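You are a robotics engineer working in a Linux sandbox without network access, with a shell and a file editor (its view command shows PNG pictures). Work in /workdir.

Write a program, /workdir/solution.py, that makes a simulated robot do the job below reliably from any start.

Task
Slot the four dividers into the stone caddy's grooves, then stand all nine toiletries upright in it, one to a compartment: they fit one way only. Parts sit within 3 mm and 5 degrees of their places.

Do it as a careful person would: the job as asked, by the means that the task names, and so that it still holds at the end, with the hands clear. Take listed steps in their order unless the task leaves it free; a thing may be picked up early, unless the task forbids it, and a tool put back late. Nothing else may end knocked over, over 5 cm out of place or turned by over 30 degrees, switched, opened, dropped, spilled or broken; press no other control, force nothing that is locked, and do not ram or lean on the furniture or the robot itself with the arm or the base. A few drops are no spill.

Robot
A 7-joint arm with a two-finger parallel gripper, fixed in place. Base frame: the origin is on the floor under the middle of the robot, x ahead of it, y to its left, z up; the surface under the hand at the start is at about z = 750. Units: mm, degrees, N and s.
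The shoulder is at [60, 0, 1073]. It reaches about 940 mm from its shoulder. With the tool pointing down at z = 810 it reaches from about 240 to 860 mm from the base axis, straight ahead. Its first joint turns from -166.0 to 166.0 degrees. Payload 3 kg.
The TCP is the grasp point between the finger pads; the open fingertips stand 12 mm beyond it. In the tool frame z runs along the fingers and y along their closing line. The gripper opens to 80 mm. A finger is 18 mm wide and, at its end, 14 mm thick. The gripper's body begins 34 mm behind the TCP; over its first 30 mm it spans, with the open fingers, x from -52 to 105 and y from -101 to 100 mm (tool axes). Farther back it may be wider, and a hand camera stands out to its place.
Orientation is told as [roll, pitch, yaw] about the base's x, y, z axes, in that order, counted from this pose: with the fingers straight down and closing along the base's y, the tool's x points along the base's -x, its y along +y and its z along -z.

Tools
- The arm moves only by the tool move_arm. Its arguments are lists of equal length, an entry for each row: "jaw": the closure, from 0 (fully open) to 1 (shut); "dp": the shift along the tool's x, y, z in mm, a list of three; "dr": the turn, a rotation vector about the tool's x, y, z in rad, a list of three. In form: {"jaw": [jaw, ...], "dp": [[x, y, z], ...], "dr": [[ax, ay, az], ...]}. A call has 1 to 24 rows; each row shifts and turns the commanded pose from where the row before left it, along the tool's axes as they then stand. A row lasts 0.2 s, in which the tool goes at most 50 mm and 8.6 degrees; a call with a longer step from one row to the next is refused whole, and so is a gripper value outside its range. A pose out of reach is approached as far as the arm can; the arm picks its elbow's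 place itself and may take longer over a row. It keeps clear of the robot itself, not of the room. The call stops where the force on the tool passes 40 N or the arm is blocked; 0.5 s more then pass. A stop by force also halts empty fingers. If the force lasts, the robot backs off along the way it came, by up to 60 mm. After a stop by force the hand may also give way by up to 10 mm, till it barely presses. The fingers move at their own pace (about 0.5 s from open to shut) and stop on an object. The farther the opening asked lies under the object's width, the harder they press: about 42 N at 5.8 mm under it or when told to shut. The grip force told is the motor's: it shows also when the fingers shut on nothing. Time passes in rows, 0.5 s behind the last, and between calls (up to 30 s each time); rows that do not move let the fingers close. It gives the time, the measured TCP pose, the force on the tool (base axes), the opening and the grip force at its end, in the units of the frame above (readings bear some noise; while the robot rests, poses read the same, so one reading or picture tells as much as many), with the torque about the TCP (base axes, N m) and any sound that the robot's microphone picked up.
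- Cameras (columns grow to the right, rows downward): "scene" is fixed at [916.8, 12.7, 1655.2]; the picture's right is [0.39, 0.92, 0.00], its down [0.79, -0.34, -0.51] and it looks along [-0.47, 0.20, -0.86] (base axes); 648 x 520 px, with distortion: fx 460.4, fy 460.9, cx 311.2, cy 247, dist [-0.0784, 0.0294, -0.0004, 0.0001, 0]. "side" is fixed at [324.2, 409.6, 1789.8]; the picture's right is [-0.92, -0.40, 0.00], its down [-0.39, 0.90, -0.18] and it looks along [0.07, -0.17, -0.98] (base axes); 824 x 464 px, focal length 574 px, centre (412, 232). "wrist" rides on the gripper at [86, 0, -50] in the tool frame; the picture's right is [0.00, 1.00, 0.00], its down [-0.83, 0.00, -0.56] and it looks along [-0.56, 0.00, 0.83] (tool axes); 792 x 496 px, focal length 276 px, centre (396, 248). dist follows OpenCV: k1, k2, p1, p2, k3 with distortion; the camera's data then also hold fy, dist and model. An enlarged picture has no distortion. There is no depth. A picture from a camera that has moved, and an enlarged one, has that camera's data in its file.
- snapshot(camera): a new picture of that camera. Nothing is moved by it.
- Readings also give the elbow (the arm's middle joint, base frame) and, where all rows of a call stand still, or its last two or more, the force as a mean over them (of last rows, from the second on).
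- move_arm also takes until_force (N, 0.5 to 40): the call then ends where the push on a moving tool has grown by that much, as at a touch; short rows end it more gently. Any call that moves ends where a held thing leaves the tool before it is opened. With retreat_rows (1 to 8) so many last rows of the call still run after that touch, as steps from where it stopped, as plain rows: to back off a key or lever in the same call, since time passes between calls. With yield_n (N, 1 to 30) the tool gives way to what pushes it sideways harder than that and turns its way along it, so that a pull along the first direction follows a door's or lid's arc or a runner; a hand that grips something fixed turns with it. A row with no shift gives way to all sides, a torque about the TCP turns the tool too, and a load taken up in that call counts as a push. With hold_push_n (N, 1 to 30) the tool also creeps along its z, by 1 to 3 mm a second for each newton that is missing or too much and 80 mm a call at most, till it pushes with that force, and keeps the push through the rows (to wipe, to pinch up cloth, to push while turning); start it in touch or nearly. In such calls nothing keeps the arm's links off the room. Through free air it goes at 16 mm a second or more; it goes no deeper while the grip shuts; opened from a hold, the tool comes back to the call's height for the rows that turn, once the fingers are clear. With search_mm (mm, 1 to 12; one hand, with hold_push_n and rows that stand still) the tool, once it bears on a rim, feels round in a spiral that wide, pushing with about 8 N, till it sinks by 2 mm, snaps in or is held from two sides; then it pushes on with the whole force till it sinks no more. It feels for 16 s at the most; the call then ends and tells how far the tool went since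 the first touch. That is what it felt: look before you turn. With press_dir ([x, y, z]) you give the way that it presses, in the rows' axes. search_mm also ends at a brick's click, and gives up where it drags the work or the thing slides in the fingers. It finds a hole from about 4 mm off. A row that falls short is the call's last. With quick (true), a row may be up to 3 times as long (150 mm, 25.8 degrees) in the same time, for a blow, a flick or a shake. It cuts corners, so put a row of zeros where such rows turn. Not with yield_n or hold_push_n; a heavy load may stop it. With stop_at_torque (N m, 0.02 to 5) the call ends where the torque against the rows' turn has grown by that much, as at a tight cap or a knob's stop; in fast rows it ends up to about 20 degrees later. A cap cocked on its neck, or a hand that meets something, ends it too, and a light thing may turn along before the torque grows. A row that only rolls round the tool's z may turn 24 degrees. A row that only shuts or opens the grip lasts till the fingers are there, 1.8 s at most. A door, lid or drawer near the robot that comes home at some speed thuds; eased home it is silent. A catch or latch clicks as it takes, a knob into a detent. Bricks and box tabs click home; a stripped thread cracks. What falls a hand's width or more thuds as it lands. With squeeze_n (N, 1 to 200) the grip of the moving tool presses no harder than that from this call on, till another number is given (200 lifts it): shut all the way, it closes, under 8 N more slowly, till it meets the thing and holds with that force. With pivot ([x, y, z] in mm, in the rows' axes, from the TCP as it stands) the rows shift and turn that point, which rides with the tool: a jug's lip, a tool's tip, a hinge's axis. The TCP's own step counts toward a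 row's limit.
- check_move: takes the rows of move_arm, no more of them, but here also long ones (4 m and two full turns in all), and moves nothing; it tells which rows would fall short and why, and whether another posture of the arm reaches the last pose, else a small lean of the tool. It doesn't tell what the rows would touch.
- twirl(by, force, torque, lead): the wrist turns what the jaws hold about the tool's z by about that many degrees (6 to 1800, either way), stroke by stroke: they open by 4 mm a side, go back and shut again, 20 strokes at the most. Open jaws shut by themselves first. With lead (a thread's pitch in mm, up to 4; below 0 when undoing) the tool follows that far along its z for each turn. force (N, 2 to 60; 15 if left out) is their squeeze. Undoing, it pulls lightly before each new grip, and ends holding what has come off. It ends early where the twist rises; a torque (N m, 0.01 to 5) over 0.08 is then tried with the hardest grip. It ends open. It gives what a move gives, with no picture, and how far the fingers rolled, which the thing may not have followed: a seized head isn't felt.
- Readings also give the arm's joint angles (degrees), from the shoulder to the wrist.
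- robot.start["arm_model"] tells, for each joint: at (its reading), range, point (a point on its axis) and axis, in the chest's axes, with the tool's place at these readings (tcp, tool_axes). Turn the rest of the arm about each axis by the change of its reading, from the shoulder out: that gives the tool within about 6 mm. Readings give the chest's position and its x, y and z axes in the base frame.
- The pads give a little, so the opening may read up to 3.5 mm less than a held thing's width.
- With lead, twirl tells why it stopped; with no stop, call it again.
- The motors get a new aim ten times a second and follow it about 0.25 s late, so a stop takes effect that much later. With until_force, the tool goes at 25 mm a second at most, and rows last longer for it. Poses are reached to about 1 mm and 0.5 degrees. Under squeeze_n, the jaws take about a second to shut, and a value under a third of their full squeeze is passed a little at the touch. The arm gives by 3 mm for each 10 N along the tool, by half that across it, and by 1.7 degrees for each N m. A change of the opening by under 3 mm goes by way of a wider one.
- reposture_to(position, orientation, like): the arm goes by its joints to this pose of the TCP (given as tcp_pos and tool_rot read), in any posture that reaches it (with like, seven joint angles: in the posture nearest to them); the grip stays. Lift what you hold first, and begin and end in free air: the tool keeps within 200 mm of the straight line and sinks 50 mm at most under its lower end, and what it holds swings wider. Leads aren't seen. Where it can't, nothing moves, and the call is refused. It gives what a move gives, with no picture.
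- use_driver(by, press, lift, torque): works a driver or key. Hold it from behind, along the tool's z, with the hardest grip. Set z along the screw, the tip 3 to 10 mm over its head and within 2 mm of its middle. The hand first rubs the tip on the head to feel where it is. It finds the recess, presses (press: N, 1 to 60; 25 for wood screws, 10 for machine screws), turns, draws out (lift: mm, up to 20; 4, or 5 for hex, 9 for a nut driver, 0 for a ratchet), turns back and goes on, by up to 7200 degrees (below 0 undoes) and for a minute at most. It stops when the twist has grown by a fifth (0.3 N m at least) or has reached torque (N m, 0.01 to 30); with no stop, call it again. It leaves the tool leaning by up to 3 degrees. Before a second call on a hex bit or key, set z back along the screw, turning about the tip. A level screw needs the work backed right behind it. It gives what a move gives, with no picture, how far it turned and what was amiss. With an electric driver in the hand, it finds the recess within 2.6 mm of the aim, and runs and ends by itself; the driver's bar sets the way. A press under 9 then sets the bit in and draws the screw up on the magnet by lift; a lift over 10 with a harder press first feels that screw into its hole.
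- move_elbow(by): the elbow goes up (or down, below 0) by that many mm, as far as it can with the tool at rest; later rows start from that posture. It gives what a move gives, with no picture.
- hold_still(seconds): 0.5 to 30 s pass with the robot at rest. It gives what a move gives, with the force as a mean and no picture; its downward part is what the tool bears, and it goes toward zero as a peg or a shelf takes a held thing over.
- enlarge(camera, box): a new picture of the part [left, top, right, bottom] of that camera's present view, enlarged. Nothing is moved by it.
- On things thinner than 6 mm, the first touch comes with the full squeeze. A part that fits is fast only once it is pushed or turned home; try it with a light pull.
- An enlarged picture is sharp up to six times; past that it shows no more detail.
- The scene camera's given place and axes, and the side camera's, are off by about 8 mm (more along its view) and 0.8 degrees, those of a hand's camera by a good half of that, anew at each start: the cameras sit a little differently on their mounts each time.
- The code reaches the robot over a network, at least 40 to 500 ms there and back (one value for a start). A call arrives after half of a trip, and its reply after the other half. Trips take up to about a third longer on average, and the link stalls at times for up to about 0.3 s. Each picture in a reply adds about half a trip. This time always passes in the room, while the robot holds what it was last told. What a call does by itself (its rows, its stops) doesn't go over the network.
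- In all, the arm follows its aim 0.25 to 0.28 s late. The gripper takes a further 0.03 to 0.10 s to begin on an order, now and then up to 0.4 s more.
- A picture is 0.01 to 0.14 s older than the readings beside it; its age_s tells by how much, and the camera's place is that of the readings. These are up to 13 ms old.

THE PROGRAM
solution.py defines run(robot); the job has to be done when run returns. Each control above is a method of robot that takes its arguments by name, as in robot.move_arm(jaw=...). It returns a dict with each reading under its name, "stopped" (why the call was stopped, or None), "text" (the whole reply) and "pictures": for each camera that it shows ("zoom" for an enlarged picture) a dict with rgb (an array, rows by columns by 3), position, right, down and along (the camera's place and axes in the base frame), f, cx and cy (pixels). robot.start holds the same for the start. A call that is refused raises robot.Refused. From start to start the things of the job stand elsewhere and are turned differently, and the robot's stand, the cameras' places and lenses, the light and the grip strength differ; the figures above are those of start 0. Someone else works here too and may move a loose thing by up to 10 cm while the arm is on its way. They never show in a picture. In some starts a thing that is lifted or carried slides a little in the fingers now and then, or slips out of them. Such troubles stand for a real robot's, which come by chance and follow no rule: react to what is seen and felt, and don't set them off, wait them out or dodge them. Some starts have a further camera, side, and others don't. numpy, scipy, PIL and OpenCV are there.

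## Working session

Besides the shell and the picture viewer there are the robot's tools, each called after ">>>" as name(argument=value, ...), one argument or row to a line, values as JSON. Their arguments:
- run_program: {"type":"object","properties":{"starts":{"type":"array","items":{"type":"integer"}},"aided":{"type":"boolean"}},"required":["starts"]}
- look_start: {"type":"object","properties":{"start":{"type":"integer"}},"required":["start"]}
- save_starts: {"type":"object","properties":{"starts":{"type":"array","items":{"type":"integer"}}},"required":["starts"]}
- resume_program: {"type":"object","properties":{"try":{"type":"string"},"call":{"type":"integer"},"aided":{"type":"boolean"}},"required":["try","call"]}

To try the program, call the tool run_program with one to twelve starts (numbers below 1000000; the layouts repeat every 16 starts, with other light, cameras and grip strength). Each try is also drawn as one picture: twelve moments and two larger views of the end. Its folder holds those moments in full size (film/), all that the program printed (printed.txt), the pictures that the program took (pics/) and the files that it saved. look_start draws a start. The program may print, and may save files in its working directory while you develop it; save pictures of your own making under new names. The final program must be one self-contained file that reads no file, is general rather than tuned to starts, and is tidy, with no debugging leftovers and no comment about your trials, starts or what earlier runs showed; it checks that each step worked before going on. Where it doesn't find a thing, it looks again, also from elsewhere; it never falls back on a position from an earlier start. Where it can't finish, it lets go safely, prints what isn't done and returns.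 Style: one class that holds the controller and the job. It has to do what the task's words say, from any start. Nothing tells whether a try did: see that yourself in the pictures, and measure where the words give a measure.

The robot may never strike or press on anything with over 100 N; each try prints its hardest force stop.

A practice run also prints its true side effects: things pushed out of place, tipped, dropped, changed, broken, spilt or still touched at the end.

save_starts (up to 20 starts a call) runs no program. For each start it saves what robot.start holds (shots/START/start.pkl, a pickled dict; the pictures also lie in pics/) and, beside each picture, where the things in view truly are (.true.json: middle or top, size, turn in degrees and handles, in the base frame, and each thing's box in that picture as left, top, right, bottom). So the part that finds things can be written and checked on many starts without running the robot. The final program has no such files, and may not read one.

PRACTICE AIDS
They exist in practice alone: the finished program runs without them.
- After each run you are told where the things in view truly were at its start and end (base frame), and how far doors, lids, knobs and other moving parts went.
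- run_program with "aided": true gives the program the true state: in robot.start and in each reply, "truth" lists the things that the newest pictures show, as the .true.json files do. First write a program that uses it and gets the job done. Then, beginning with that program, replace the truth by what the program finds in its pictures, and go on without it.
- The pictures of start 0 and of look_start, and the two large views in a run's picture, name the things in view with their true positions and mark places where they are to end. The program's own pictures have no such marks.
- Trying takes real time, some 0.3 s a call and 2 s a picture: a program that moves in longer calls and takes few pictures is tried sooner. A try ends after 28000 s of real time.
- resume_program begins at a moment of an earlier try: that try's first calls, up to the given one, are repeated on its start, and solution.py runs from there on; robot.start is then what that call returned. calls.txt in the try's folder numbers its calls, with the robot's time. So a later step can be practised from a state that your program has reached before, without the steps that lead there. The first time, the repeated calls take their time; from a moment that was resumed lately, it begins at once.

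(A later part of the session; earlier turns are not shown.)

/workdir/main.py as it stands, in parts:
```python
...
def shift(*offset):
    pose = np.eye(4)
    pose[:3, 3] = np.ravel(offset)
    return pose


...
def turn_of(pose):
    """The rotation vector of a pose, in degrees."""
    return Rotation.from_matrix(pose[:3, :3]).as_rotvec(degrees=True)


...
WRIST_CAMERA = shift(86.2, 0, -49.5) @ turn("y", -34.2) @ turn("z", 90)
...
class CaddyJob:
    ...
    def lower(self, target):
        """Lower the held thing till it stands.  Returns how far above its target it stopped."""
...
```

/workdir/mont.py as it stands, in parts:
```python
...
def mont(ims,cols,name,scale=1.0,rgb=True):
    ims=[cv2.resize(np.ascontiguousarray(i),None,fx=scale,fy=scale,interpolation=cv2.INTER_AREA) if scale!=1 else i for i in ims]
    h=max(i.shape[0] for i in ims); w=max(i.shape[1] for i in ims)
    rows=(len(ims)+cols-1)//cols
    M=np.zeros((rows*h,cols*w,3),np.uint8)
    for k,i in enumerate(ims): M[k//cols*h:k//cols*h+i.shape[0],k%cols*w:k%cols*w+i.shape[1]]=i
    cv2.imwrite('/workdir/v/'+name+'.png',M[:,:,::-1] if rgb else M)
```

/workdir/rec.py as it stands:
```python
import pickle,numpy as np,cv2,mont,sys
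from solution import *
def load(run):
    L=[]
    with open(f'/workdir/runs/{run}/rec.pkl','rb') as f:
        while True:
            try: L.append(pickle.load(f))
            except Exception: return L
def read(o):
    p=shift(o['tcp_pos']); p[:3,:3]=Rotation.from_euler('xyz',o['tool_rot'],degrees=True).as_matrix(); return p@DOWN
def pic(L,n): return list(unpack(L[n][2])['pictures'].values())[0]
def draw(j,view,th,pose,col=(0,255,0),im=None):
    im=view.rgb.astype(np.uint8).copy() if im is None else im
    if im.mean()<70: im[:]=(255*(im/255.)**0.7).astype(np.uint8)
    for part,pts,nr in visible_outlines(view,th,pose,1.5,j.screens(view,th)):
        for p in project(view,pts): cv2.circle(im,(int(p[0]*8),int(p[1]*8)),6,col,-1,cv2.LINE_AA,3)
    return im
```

View /workdir/v/a.png

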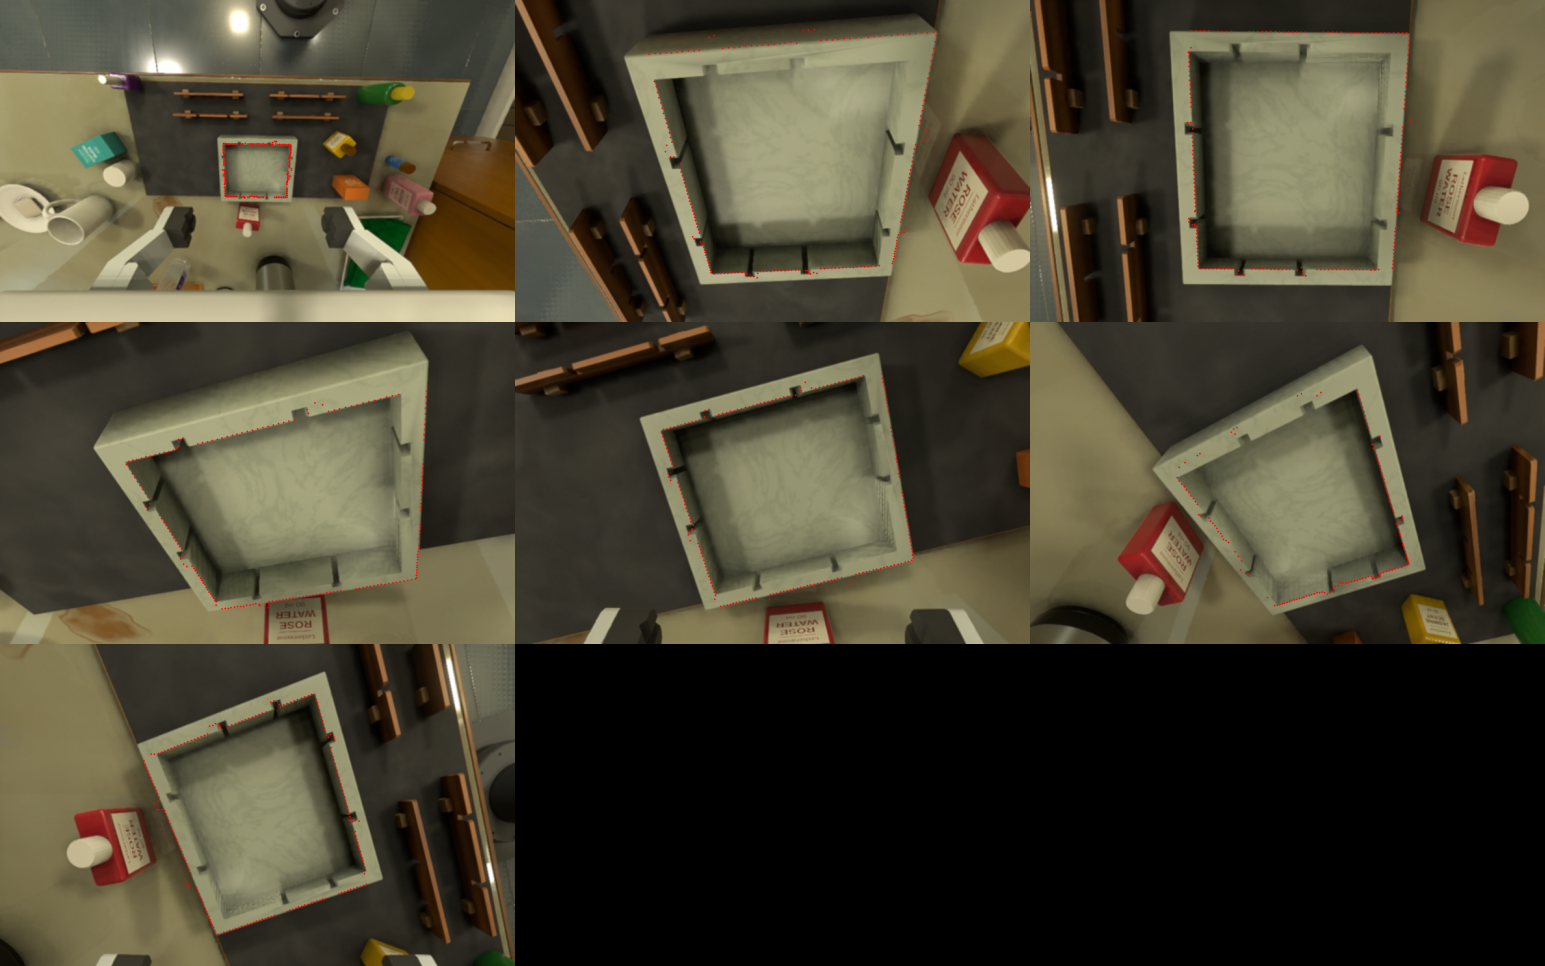

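```bash
cd /workdir
cp -r src src_v1; python - <<'E'
from rec import *
np.set_printoptions(precision=3)
for run in ('007_start0','008_start1','008_start10','008_start5'):
    L=load(run); D=[]
    for n,(name,k,o) in enumerate(L[:300]):
        if name=='move_arm': last=o; lk=k
        elif n>1 and k.get('camera')=='wrist' and not last['stopped']:
            p=list(o['pictures'].values())[0]
            t=shift(p['position']); t[:3,:3]=np.array([p['right'],p['down'],p['along']]).T
            d=inv(read(last))@t; D.append(np.r_[d[:3,3],turn_of(d@inv(WRIST_CAMERA))])
    print(run,len(D),np.median(D,0),np.std(D,0))
L=load('008_start2'); M=load('008_start10')
a=pic(L,116)['rgb'][255:325,215:290]; b=pic(M,402)['rgb'][40:240,580:720]
mont.mont([cv2.resize(a,None,fx=7,fy=7,interpolation=cv2.INTER_CUBIC),cv2.resize(b,None,fx=3,fy=3,interpolation=cv2.INTER_CUBIC)],2,'a')
E
```

```text
007_start0 83 [ 86.106   0.01  -49.699  -0.012  -0.032  -0.022] [0.35  0.338 0.237 0.064 0.074 0.092]
008_start1 84 [ 86.08    0.153 -49.555   0.014  -0.023  -0.001] [0.326 0.208 0.201 0.03  0.03  0.027]
008_start10 73 [ 86.316  -0.102 -49.599  -0.009  -0.011  -0.061] [0.305 0.249 0.177 0.04  0.037 0.031]
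008_start5 122 [ 85.794  -0.017 -49.692  -0.042   0.063   0.017] [0.249 0.227 0.187 0.05  0.044 0.031]
```

View /workdir/v/a.png

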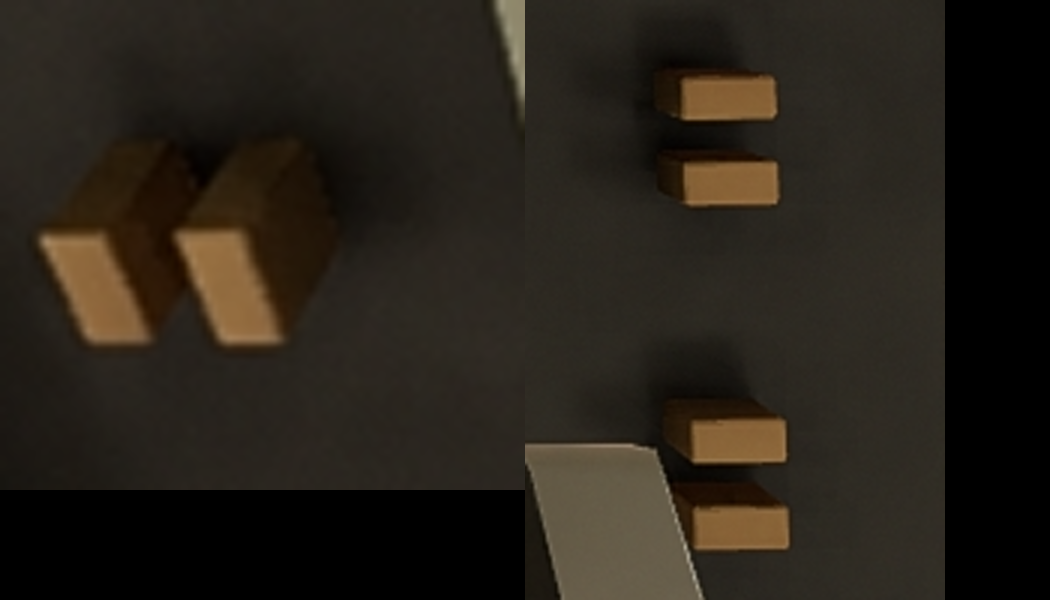

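```bash
cd /workdir; rm -f resume.txt; ls; wc -l src/*.py; cat build.sh; cat src/a_geom.py
```

```text
base.py
build.sh
calib.pkl
dev_tail.py
exp1.py
main.py
mont.py
pics
rec.py
runs
shapefit.py
shots
show.py
sol_007.py
sol_008.py
solution.py
src
src_v1
start0
t_arm.py
t_dbg.py
t_hold.py
t_lab.py
t_plan.py
t_see.py
t_see2.py
t_slide.py
tab.py
v
vis0.py
  296 src/a_geom.py
  255 src/b_vision.py
  409 src/c_see.py
  324 src/d_plan.py
  142 src/e_job.py
 1426 total
#!/bin/bash
cd /workdir; cat src/[a-z]_*.py > main.py
if [ "$1" = final ]; then cp main.py solution.py; else cat main.py dev_tail.py > solution.py; fi
"""Slot four dividers into the stone caddy, then stand nine toiletries in its compartments.

Everything is located by fitting its known shape to the wrist camera's pictures.  A pose is a
4 x 4 matrix in the base frame; lengths are in mm and angles in degrees.  The caddy's frame has x
along its long side, y away from the dividers' racks, and z = 0 on the work board.
"""
from types import SimpleNamespace as Record

import cv2
import numpy as np
from numpy.linalg import inv, norm
from scipy.spatial import KDTree
from scipy.spatial.transform import Rotation

# The work board and the caddy.
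TABLE_Z = 750.0
BOARD_THICKNESS = 9.0
BOARD_MIDDLE, BOARD_HALF = np.array([0.0, -50.0]), np.array([290.0, 140.0])
OUTER_HALF, INNER_HALF = np.array([85.0, 77.0]), np.array([73.0, 65.0])
FLOOR, RIM = 10.0, 40.0
GROOVES = ((-25.0, 39.0), (-35.0, 9.0))
GROOVE_MOUTH, GROOVE_DEPTH = 7.7, 5.0
DIVIDER_THICKNESS, DIVIDER_HEIGHT, CHAMFER = 4.0, 30.0, 1.5
DIVIDER_LENGTHS = (155.0, 139.0)
NOTCH_WIDTH = 5.0

# Regions round the caddy, as lower and upper corner: where loose things are looked for, where
# they may be set aside, and where the hand may go.
SEARCH_AREA = np.array([[-470.0, -230.0], [490.0, 250.0]])
SPARE_AREA = np.array([[-410.0, -190.0], [420.0, 240.0]])
HAND_AREA = np.array([[-492.0, -420.0], [540.0, 268.0]])
SAFE_HEIGHT = 146.0     # over the board: clears the tallest toiletry, wherever it stands

# name: footprint, is round, body's height, edge radius, colour, cap's (diameter, top, colour)
TOILETRIES = {
    "cold cream jar": ((51, 51), True, 50, 2.0, "white", None),
    "lip balm": ((25, 25), True, 44, 2.0, "blue", (25, 64, "gold")),
    "soap carton": ((29, 51), False, 70, 0.8, "orange", None),
    "cotton bud box": ((43, 51), False, 80, 1.0, "teal", None),
    "nail polish": ((29, 37), False, 42, 4.5, "purple", (15, 80, "white")),
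    "scent bottle": ((43, 25), False, 62, 3.5, "yellow", (18, 90, "gold")),
    "rose water bottle": ((57, 25), False, 78, 4.5, "red", (20, 102, "white")),
    "talc tin": ((57, 37), False, 98, 5.0, "pink", (26, 114, "white")),
    "hair oil bottle": ((37, 37), True, 96, 4.0, "green", (20, 120, "yellow")),
}

# colour: hue, its tolerance, least and most saturation, with the caddy's stone taken as grey
COLOURS = {
    "white": (0, 900, -1.0, 0.24), "blue": (218, 28, 0.28, 2.0), "gold": (36, 24, 0.45, 2.0),
    "orange": (24, 14, 0.60, 2.0), "teal": (180, 32, 0.25, 2.0), "purple": (287, 32, 0.28, 2.0),
    "yellow": (46, 13, 0.60, 2.0), "red": (358, 15, 0.55, 2.0), "pink": (342, 27, 0.20, 0.58),
    "green": (112, 38, 0.30, 2.0), "wood": (25, 18, 0.33, 2.0),
}

# The arm: shoulder to elbow, elbow to wrist, and from the wrist across and along the tool's axis.
UPPER_ARM, FOREARM, WRIST_OFFSET, TOOL_LENGTH = 326.6, 392.8, 88.0, 207.0
UPPER_ARM_BEND, FOREARM_BEND = 14.6, 12.1
EASY_SPAN, FULL_SPAN = 704.0, 718.5
ROLL_RANGE = (-200.0, 110.0)
FULL_OPENING, PICK_SLACK, RELEASE_SLACK = 80.0, 12.0, 7.0
# Grips: how far the tool leans about its closing line, and how far it stops short.
PITCHES = [(pitch, 0) for pitch in (0, -10, 10, -20, 20, -30, 30, -38, 38, -45, 45, -53, 53)]
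PITCHES += [(-50, 5), (50, 5)]
UP = np.array([0.0, 0.0, 1.0])
DOWN = np.diag([-1.0, 1.0, -1.0, 1.0])


# ---------------------------------------------------------------- poses and solids

def shift(*offset):
    pose = np.eye(4)
    pose[:3, 3] = np.ravel(offset)
    return pose


def spin(vector):
    """The turn by a rotation vector in degrees."""
    pose = np.eye(4)
    pose[:3, :3] = cv2.Rodrigues(np.radians(np.asarray(vector, float)))[0]
    return pose


def turn(axis, degrees):
    return spin(np.eye(3)["xyz".index(axis)] * degrees)


def turn_of(pose):
    """The rotation vector of a pose, in degrees."""
    return Rotation.from_matrix(pose[:3, :3]).as_rotvec(degrees=True)


def apply(pose, points):
    return np.asarray(points, float) @ pose[:3, :3].T + pose[:3, 3]


def unit(vectors):
    return vectors / (norm(vectors, axis=-1, keepdims=True) + 1e-12)


def raised(pose, height):
    return shift(0, 0, height) @ pose


def placed(pose, point, where):
    """The pose shifted so that its own `point` comes to lie at `where`."""
    return shift(where - apply(pose, point)) @ pose


def angle_between(a, b):
    return np.degrees(np.arccos(np.clip(np.sum(a * b, axis=-1), -1, 1)))


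def bearing(vector):
    return np.degrees(np.arctan2(vector[1], vector[0]))


def wrapped(degrees):
    return (degrees + 180) % 360 - 180


def twist_of(tool):
    """How far a tool that points more or less down is turned about the vertical."""
    upright = tool @ DOWN
    return bearing((upright[0, 0] + upright[1, 1], upright[1, 0] - upright[0, 1]))


def ramp(value, zero, one):
    return np.clip((value - zero) / (one - zero), 0, 1)


def lattice(*axes):
    """Every combination of the given coordinates, the first one running slowest."""
    return np.stack(np.meshgrid(*axes, indexing="ij"), -1).reshape(-1, len(axes)).astype(float)


def square(radius, step=3.0):
    """Level offsets that fill a square."""
    return lattice(*[np.arange(-radius, radius + 1, step)] * 2, [0])


def solid(x, y, z, round=False, edge=0.0, colour=None):
    """A box, or a cylinder along z, given by its extents; `core` is it without the edge radius."""
    low, high = np.array([sorted(x), sorted(y), sorted(z)], float).T
    mid, half = (low + high) / 2, (high - low) / 2
    if round:
        angles = np.radians(np.arange(0, 360, 7.5))
        corners = np.array([(np.cos(a), np.sin(a), end) for a in angles for end in (-1, 1)])
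    else:
        corners = lattice((-1, 1), (-1, 1), (-1, 1))
    return Record(mid=mid, half=half, round=round, edge=edge, colour=colour,
                  core=mid + corners * (half - edge))


def skin(part):
    """Points at most 7 mm apart all over a solid."""
    points = lattice(*[np.linspace(-1, 1, int(half / 3.5) + 2) for half in part.half])
    points = points[np.abs(points).max(1) == 1]
    if part.round:
        points[:, :2] = unit(points[:, :2]) * np.abs(points[:, :2]).max(1, keepdims=True)
    return part.mid + points * part.half


def gaps(parts, points):
    """How far each point is at least from the solids; below zero inside them."""
    least = np.full(len(points), np.inf)
    for part in parts:
        offset = np.abs(points - part.mid)
        if part.round:
            offset[:, :2] = np.hypot(offset[:, :1], offset[:, 1:2])
        least = np.minimum(least, (offset - part.half).max(1))
    return least


def screened(eye, points, screens, margin):
    """Which points are hidden from the eye by the screens, a list of (pose, solid)."""
    if not screens or not len(points):
        return np.zeros(len(points), bool)
    frames = np.array([shift(-part.mid) @ inv(pose) for pose, part in screens])
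    half = np.array([part.half for _, part in screens])[:, None] + margin
    rounds = np.array([part.round for _, part in screens])
    start = (frames[:, :3, :3] @ eye + frames[:, :3, 3])[:, None]
    ray = (points - eye) @ frames[:, :3, :3].transpose(0, 2, 1) + 1e-9
    enter, leave = (-np.sign(ray) * half - start) / ray, (np.sign(ray) * half - start) / ray
    if rounds.any():
        foot, along = start[rounds, :, :2], ray[rounds, :, :2]
        a, b = (along ** 2).sum(2), (foot * along).sum(2)
        root = np.sqrt(np.maximum(b * b - a * ((foot ** 2).sum(2) - half[rounds, :, 0] ** 2), 0))
        enter[rounds, :, :2] = ((-b - root) / a)[..., None]
        leave[rounds, :, :2] = ((-b + root) / a)[..., None]
    enter, leave = enter.max(2), leave.min(2)
    return ((enter < leave) & (leave > 0) & (enter < 1 - 1.5 / norm(points - eye, axis=1))).any(0)


def fingers(opening):
    """The fingers' solids in the tool's frame."""
    steps = ((0, 14, -8, 12, 9), (6, 21, -21, -8, 10), (12, 27, -34, -18, 11))
    return [solid((-wide, wide), (side * (opening / 2 + inner), side * (opening / 2 + outer)),
                  (back, front))
            for side in (-1, 1) for inner, outer, back, front, wide in steps]


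# The rest of the hand in the tool's frame: palm, its back, block, camera, stalk and wrist.
PALM = [solid((-25, 25), (-102, 102), (-60, -34)), solid((-32, 32), (-104, 104), (-125, -60)),
        solid((-52, -25), (-18, 18), (-98, -52)), solid((76, 116), (-15, 15), (-86, -46)),
        solid((25, 80), (-6, 6), (-110, -68)), solid((-50, 50), (-50, 50), (-260, -105))]
PALM_SKIN = np.vstack([points for part in PALM for points in (part.core, skin(part)[::5])])
FINGER_SKIN = np.vstack([skin(part) for part in fingers(1.0)])
WRIST_CAMERA = shift(86.2, 0, -49.5) @ turn("y", -34.2) @ turn("z", 90)
CADDY_WALLS = (
    [solid((s * INNER_HALF[0], s * OUTER_HALF[0]), (-OUTER_HALF[1], OUTER_HALF[1]), (0, RIM))
     for s in (-1, 1)]
    + [solid((-OUTER_HALF[0], OUTER_HALF[0]), (s * INNER_HALF[1], s * OUTER_HALF[1]), (0, RIM))
       for s in (-1, 1)])
CADDY_SKIN = np.vstack([skin(wall) for wall in CADDY_WALLS])
RACK_SKIN = np.vstack([skin(solid((s * 43, s * 58), (-11, 11), (0, 12))) for s in (-1, 1)])
# The far corners of the work area, which belong to the crockery and the towel tray.
KEEP_OUT = [solid((383, 700), (90, 400), (-10, 95)), solid((-500, -262), (145, 400), (-10, 22))]


def hand_skin(opening):
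    spread = np.sign(FINGER_SKIN) * (0, opening / 2, 0)
    return np.vstack([FINGER_SKIN + spread, PALM_SKIN])


def rim_edges(outer):
    """Points and directions along the caddy's rim: inside and round the grooves, or outside."""
    points, directions = [], []
    for axis in (0, 1):
        end, wall = (OUTER_HALF if outer else INNER_HALF)[[axis, 1 - axis]]
        corners = [(-end, wall)]
        for groove in () if outer else GROOVES[axis]:
            left, right = groove - GROOVE_MOUTH / 2, groove + GROOVE_MOUTH / 2
            corners += [(left, wall), (left, wall + GROOVE_DEPTH),
                        (right, wall + GROOVE_DEPTH), (right, wall)]
        for side in (-1, 1):
            line = (np.array(corners + [(end, wall)]) * (1, side))[:, [axis, 1 - axis]]
            for a, b in zip(line, line[1:]):
                length = norm(b - a)
                for along in np.linspace(1.5, length - 1.5, max(2, int(length / 2.5))):
                    points.append([*(a + unit(b - a) * along), RIM])
                    directions.append([*unit(b - a), 0])
    return np.array(points), np.array(directions)


def compartments(axis):
    """The middle and the width of the caddy's three columns (axis 0) or rows (axis 1)."""
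    first, second = GROOVES[axis]
    half = DIVIDER_THICKNESS / 2
    spans = ((-INNER_HALF[axis], first - half), (first + half, second - half),
             (second + half, INNER_HALF[axis]))
    return [((low + high) / 2, high - low) for low, high in spans]


def make_thing(name, parts, round, seats, notches=()):
    """A loose thing: its frame stands under its foot, `seats` are its places in the caddy.

    `pose` is None while it isn't known; `way_known` tells that its ends have been told apart.
    """
    return Record(name=name, parts=parts, round=round, seats=np.array(seats), notches=notches,
                  height=parts[-1].mid[2] + parts[-1].half[2],
                  skin=np.vstack([skin(part) for part in parts]),
                  pose=None, way_known=False, doubted=False, dropped=False)


def make_dividers():
    """The long dividers, which go in first with their notches up, and then the short ones."""
    dividers = []
    for axis, (name, length) in enumerate(zip(("long", "short"), DIVIDER_LENGTHS)):
        end, half = length / 2, DIVIDER_THICKNESS / 2
        body = solid((-end, end), (-half, half), (0, DIVIDER_HEIGHT), colour="wood")
        body.core = np.vstack([
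            lattice((-end, end), (-half, half), (CHAMFER, DIVIDER_HEIGHT - CHAMFER)),
            lattice((CHAMFER - end, end - CHAMFER), (-half, half), (0, DIVIDER_HEIGHT))])
        seats = [shift(0, groove, FLOOR) if axis == 0 else shift(groove, 0, FLOOR) @ turn("z", 90)
                 for groove in GROOVES[1 - axis]]
        notch_level = DIVIDER_HEIGHT * (0.75, 0.25)[axis]
        notches = [np.array([groove, 0, notch_level]) for groove in GROOVES[axis]]
        dividers += [make_thing(name + " divider", [body], False, seats, notches) for _ in seats]
    return dividers


def make_toiletries():
    """The toiletries, shortest first, each with the tightest compartment that takes it."""
    toiletries = []
    for name, ((width, depth), round, height, edge, colour, cap) in TOILETRIES.items():
        parts = [solid((-width / 2, width / 2), (-depth / 2, depth / 2), (0, height),
                       round, edge, colour)]
        if cap:
            across = (-cap[0] / 2, cap[0] / 2)
            parts.append(solid(across, across, (height, cap[1]), True, 1.2, cap[2]))
        x, y = (min((room, middle) for middle, room in compartments(axis) if room > size)[1]
                for axis, size in enumerate((width, depth)))
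        seats = [shift(x, y, FLOOR) @ turn("z", yaw) for yaw in range(0, 360, 15 if round else 180)]
        toiletries.append(make_thing(name, parts, round, seats))
    return sorted(toiletries, key=lambda thing: thing.height)
```

```bash
cd /workdir; cat src/b_vision.py
```

```text
# ---------------------------------------------------------------- pictures

def make_view(picture):
    """A picture with its camera; `told` is the camera's pose as the robot gives it."""
    told = shift(picture["position"])
    axes = np.array([picture["right"], picture["down"], picture["along"]], float).T
    told[:3, :3] = Rotation.from_matrix(axes).as_matrix()
    rgb = cv2.GaussianBlur(np.asarray(picture["rgb"], np.float32), (0, 0), 0.8)
    return Record(rgb=rgb, told=told, camera=told, f=float(picture["f"]),
                  centre=np.array([picture["cx"], picture["cy"]], float) - 0.5,
                  size=np.array(rgb.shape[1::-1]), stone=np.ones(3), hand=[], maps={})


def project(view, points):
    seen = (points - view.camera[:3, 3]) @ view.camera[:3, :3]
    return seen[..., :2] / np.maximum(seen[..., 2:], 1e-3) * view.f + view.centre


def in_frame(view, pixels, border=2):
    return ((pixels > border) & (pixels < view.size - 1 - border)).all(-1)


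def sample(image, pixels):
    """The image at an array of pixel positions."""
    grid = np.clip(pixels, -1e4, 1e4).astype(np.float32).reshape(-1, 2)
    count = len(grid)
    grid = np.resize(grid, (count // 512 + 1, 512, 2))
    values = cv2.remap(image, grid, None, cv2.INTER_LINEAR, borderMode=cv2.BORDER_REPLICATE)
    return values.reshape(-1, *image.shape[2:])[:count].reshape(pixels.shape[:-1] + image.shape[2:])


def pixels_per_mm(view, point):
    return view.f / max((point - view.camera[:3, 3]) @ view.camera[:3, 2], 30.0)


def balanced(view):
    """The picture in units of the stone's colour."""
    if "balanced" not in view.maps:
        view.maps["balanced"] = (view.rgb / view.stone).astype(np.float32)
    return view.maps["balanced"]


def likeness(view, colour):
    """For each pixel, from 0 to 1, how well it has that colour."""
    if colour not in view.maps:
        hue, saturation, value = cv2.split(cv2.cvtColor(balanced(view), cv2.COLOR_RGB2HSV))
        aim, tolerance, least, most = COLOURS[colour]
        strength = (ramp(value, 0.3, 0.5) if colour == "white"
                    else ramp(saturation * value, 0.03, 0.07))
        view.maps[colour] = (
            ramp(np.abs((hue - aim + 180) % 360 - 180), tolerance, 0.6 * tolerance) * strength
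            * ramp(saturation, least - 0.05, least + 0.05)
            * ramp(saturation, most + 0.05, most - 0.05)).astype(np.float32)
    return view.maps[colour]


def contrast(a, b):
    """From 0 to 1, how plainly two balanced colours differ."""
    return ramp(norm(a - b, axis=-1) / (norm(a + b, axis=-1) / 2 + 0.3), 0.03, 0.18)


def uncovered(view, screens):
    """1 where the picture isn't covered by the screens, a list of (pose, solid)."""
    free = np.ones(view.rgb.shape[:2], np.float32)
    for pose, part in screens:
        corners = apply(pose, part.mid + (part.core - part.mid) * part.half / (part.half - part.edge))
        if ((corners - view.camera[:3, 3]) @ view.camera[:3, 2]).min() > 2:
            pixels = np.round(project(view, corners)).astype(np.int32)
            cv2.fillConvexPoly(free, cv2.convexHull(pixels), 0.0)
    free[[0, -1]] = free[:, [0, -1]] = 0
    return cv2.erode(free, np.ones((3, 3), np.uint8))


def unobstructed(view):
    """1 where the picture isn't covered by the fingers."""
    if "open" not in view.maps:
        view.maps["open"] = uncovered(view, view.hand)
    return view.maps["open"]


def outline(view, part, pose, spacing):
    """Points about `spacing` mm apart on a solid's silhouette, and their outward normals."""
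    core, eye = apply(pose, part.core), view.camera[:3, 3]
    if ((core - eye) @ view.camera[:3, 2]).min() < 5:
        return np.empty((0, 3)), np.empty((0, 3))
    starts = core[cv2.convexHull(project(view, core).astype(np.float32), returnPoints=False)[:, 0]]
    sides = np.roll(starts, -1, 0) - starts
    normals = np.cross(sides, starts - eye)
    lengths = norm(normals, axis=1) / norm(starts + sides / 2 - eye, axis=1) + 1e-9
    ends = np.cumsum(lengths)
    along = np.arange(spacing / 2, ends[-1], spacing)
    side = np.searchsorted(ends, along)
    points = starts[side] + sides[side] * (1 - (ends[side] - along) / lengths[side])[:, None]
    normals = unit(normals[side])
    normals *= np.sign(np.sum(normals * (points - core.mean(0)), 1))[:, None]
    return points + part.edge * normals, normals


def visible_outlines(view, thing, pose, spacing, screens):
    """For each part of a thing: the part, and the points and normals of its outline in sight."""
    for part in thing.parts:
        points, normals = outline(view, part, pose, spacing)
        own = [(pose, other) for other in thing.parts if other is not part]
        eye = view.camera[:3, 3]
        hidden = screened(eye, points, own, 0.0) | screened(eye, points, screens, 0.7)
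        yield part, points[~hidden], normals[~hidden]


def outline_marks(view, part, points, normals):
    """For outline points: has the inside the part's colour, unlike the outside; are they seen."""
    step = min(2.2, part.half.min() * 0.9) * normals
    inner, outer = project(view, points - step), project(view, points + step)
    marks = sample(likeness(view, part.colour), inner)
    marks *= contrast(sample(balanced(view), inner), sample(balanced(view), outer))
    if part.colour != "white":
        marks *= 1 - 0.6 * sample(likeness(view, part.colour), outer)
    seen = sample(unobstructed(view), inner) * sample(unobstructed(view), outer)
    return marks * seen, seen


def match_edges(view, points, normals, reach, colour=None):
    """Find the picture's edge within `reach` pixels across each point of a model's edge."""
    pixels = project(view, points)
    across = unit((normals @ view.camera[:3, :3])[:, :2])
    along = across[:, ::-1] * (1, -1)
    steps = np.arange(-reach - 2, reach + 3)
    comb = (pixels[:, None, None] + steps[:, None, None] * across[:, None, None]
            + np.array([-1.5, 0, 1.5])[:, None] * along[:, None, None])
    profile = sample(view.rgb, comb).mean(2)
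    slope = norm(profile[:, 2:] - profile[:, :-2], axis=2)
    merit = np.minimum(slope, 10 + 0.3 * slope) * np.exp(-0.5 * (steps[1:-1] / reach) ** 2)
    if colour:
        inner = sample(likeness(view, colour), comb[:, 1:-1, 1] - 2.5 * across[:, None])
        outer = sample(likeness(view, colour), comb[:, 1:-1, 1] + 2.5 * across[:, None])
        merit *= (0.3 + inner) * (1.3 - outer * (0.5 if colour == "white" else 1.0))
    peak = (slope[:, 1:-1] >= slope[:, :-2]) & (slope[:, 1:-1] >= slope[:, 2:])
    row, best = np.arange(len(points)), (merit[:, 1:-1] * peak).argmax(1) + 1
    before, top, after = slope[row, best - 1], slope[row, best], slope[row, best + 1]
    offset = steps[best + 1] + 0.5 * (before - after) / np.minimum(before - 2 * top + after, -1e-6)
    found = peak[row, best - 1] & (top > 3) & in_frame(view, pixels)
    return Record(view=view, points=points[found], across=across[found],
                  pixels=(pixels + offset[:, None] * across)[found],
                  sought=int(in_frame(view, pixels).sum()))


def misses(match, points):
    """By how many pixels the points miss their matched edges, and the gradient of that."""
    view = match.view
    seen = apply(inv(view.camera), points)
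    lean = np.sum(match.across * seen[:, :2], 1) / seen[:, 2]
    gradient = np.c_[match.across, -lean] * (view.f / seen[:, 2:])
    miss = np.sum((project(view, points) - match.pixels) * match.across, 1)
    return miss, gradient @ view.camera[:3, :3].T


def robust_step(miss, slopes, scale, drift, prior):
    """A Gauss-Newton step that heeds no outliers and is drawn back toward zero drift."""
    weighted = slopes.T * (0.3 / (1 + (miss / scale) ** 2) ** 2)
    return -np.linalg.solve(weighted @ slopes + prior, weighted @ miss + prior @ drift)


def fit_pose(matcher, pose, pivot, axes, spread, reaches):
    """Fit a pose to edges.  `spread` tells how far it may shift along and turn about `axes`.

    `matcher(pose, reach)` gives the matched edges.  Returns the pose, the share of the edges in
    sight that support it, and the matches.
    """
    basis = np.kron(np.eye(2), axes)
    prior = basis @ np.diag(np.asarray(spread, float) ** -2) @ basis.T
    anchor, drift, fitted = apply(inv(pose), pivot), np.zeros(6), pose
    for reach in reaches:
        matches, start = matcher(fitted, reach), inv(fitted)
        if not sum(len(match.points) for match in matches):
            return fitted, 0.0, matches
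        for _ in range(3):
            centre, rows = apply(fitted, anchor), []
            for match in matches:
                points = apply(fitted @ start, match.points)
                miss, gradient = misses(match, points)
                scale = max(0.6, 0.45 * reach * pixels_per_mm(match.view, centre))
                rows.append(np.c_[miss, np.full(len(miss), scale), gradient,
                                  np.radians(np.cross(points - centre, gradient))])
            rows = np.vstack(rows)
            drift += robust_step(rows[:, 0], rows[:, 2:], rows[:, 1], drift, prior)
            fitted = shift(pivot + drift[:3]) @ spin(drift[3:]) @ shift(-pivot) @ pose
    support = np.sum(np.abs(rows[:, 0]) < 1.2) / max(sum(match.sought for match in matches), 1)
    return fitted, support, matches


def notch_marks(view, thing, pose):
    """From 0 to 1, how plainly a view shows a divider's notches where the pose has them."""
    face = np.sign(apply(inv(pose), view.camera[:3, 3])[1]) * DIVIDER_THICKNESS / 2
    marks = []
    for notch in thing.notches:
        points = notch + lattice((-6, -1, 0, 1, 6), [face], np.arange(-5, 6, 2))
        left, *inside, right = sample(balanced(view), project(view, apply(pose, points))).reshape(5, -1, 3)
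        marks.append(max(np.minimum(contrast(middle, left), contrast(middle, right)).mean()
                         for middle in inside))
    return np.mean(marks)


def print_on(view, thing, screens):
    """The area of print that a view shows on a toiletry's sides, and the print's mean height."""
    body, eye = thing.parts[0], view.camera[:3, 3]
    heights = np.arange(0.1, 0.9, 0.5 / thing.height) * thing.height
    if thing.round:
        angles = np.arange(0, 2 * np.pi, 0.5 / body.half[0])
        normals = np.c_[np.cos(angles), np.sin(angles), 0 * angles]
        girth = normals * body.half
    else:
        girth = lattice((-body.half[0], body.half[0]), np.arange(4 - body.half[1], body.half[1] - 4, 0.5), [0])
        normals = np.sign(girth) * (1, 0, 0)
    points = apply(thing.pose, girth + heights[:, None, None] * UP)
    pixels = project(view, points)
    facing = np.sum(unit(eye - points) * (normals @ thing.pose[:3, :3].T), -1) > 0.4
    hidden = screened(eye, points.reshape(-1, 3), screens, 4.0).reshape(facing.shape)
    seen = cv2.erode((facing & ~hidden & in_frame(view, pixels)).astype(np.uint8), np.ones((7, 7), np.uint8))
    light = (40 * np.log(sample(view.rgb, pixels).sum(2) + 30)).clip(0, 255).astype(np.uint8)
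    lighter = light.astype(float) - cv2.medianBlur(light, 21)
    ink = seen * ((-lighter if body.colour == "white" else lighter) > 7)
    return ink.sum() / 4, ink.sum(1) @ heights / max(ink.sum(), 1)


def board_guesses(views):
    """Likely poses of the caddy: a light block on a dark oblong with light table round it."""
    step, count = 8.0, 260
    cells = lattice((np.arange(count) - 60) * step, (np.arange(count) - 120) * step, [TABLE_Z + 15])
    local = lattice(np.arange(-55, 56) * step, np.arange(-55, 56) * step, [0])
    yaws = np.arange(0, 360, 4)
    scores = np.zeros((len(yaws), count, count), np.float32)
    for view in views:
        pixels = project(view, cells)
        seen = sample(unobstructed(view), pixels).reshape(count, count)
        light = sample(np.log(view.rgb.mean(2) + 5), pixels).reshape(count, count) * seen
        for index, yaw in enumerate(yaws):
            spots = apply(turn("z", -yaw), local)[:, :2]
            beyond = (np.abs(spots - BOARD_MIDDLE) - BOARD_HALF).max(1)
            on_caddy = (np.abs(spots) - OUTER_HALF).max(1)
            table = (beyond > 5) & (beyond < 60) & (spots[:, 1] > BOARD_MIDDLE[1] - BOARD_HALF[1])
            means = []
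            for region in (on_caddy < 0, table, (beyond < -5) & (on_caddy > 5)):
                kernel = (region / region.sum()).reshape(111, 111).astype(np.float32)
                share = cv2.filter2D(seen, -1, kernel)
                mean = cv2.filter2D(light, -1, kernel) / np.maximum(share, 0.01)
                means.append(np.where(share > 0.6, mean, np.nan))
            scores[index] += np.nan_to_num(np.minimum(means[0], means[1]) - means[2])
    guesses = []
    for _ in range(3):
        index, i, j = np.unravel_index(scores.argmax(), scores.shape)
        x, y, _ = cells[i * count + j]
        guesses.append(shift(x, y, TABLE_Z + BOARD_THICKNESS) @ turn("z", yaws[index]))
        scores[:, max(i - 10, 0):i + 11, max(j - 10, 0):j + 11] = -9
    return guesses
```

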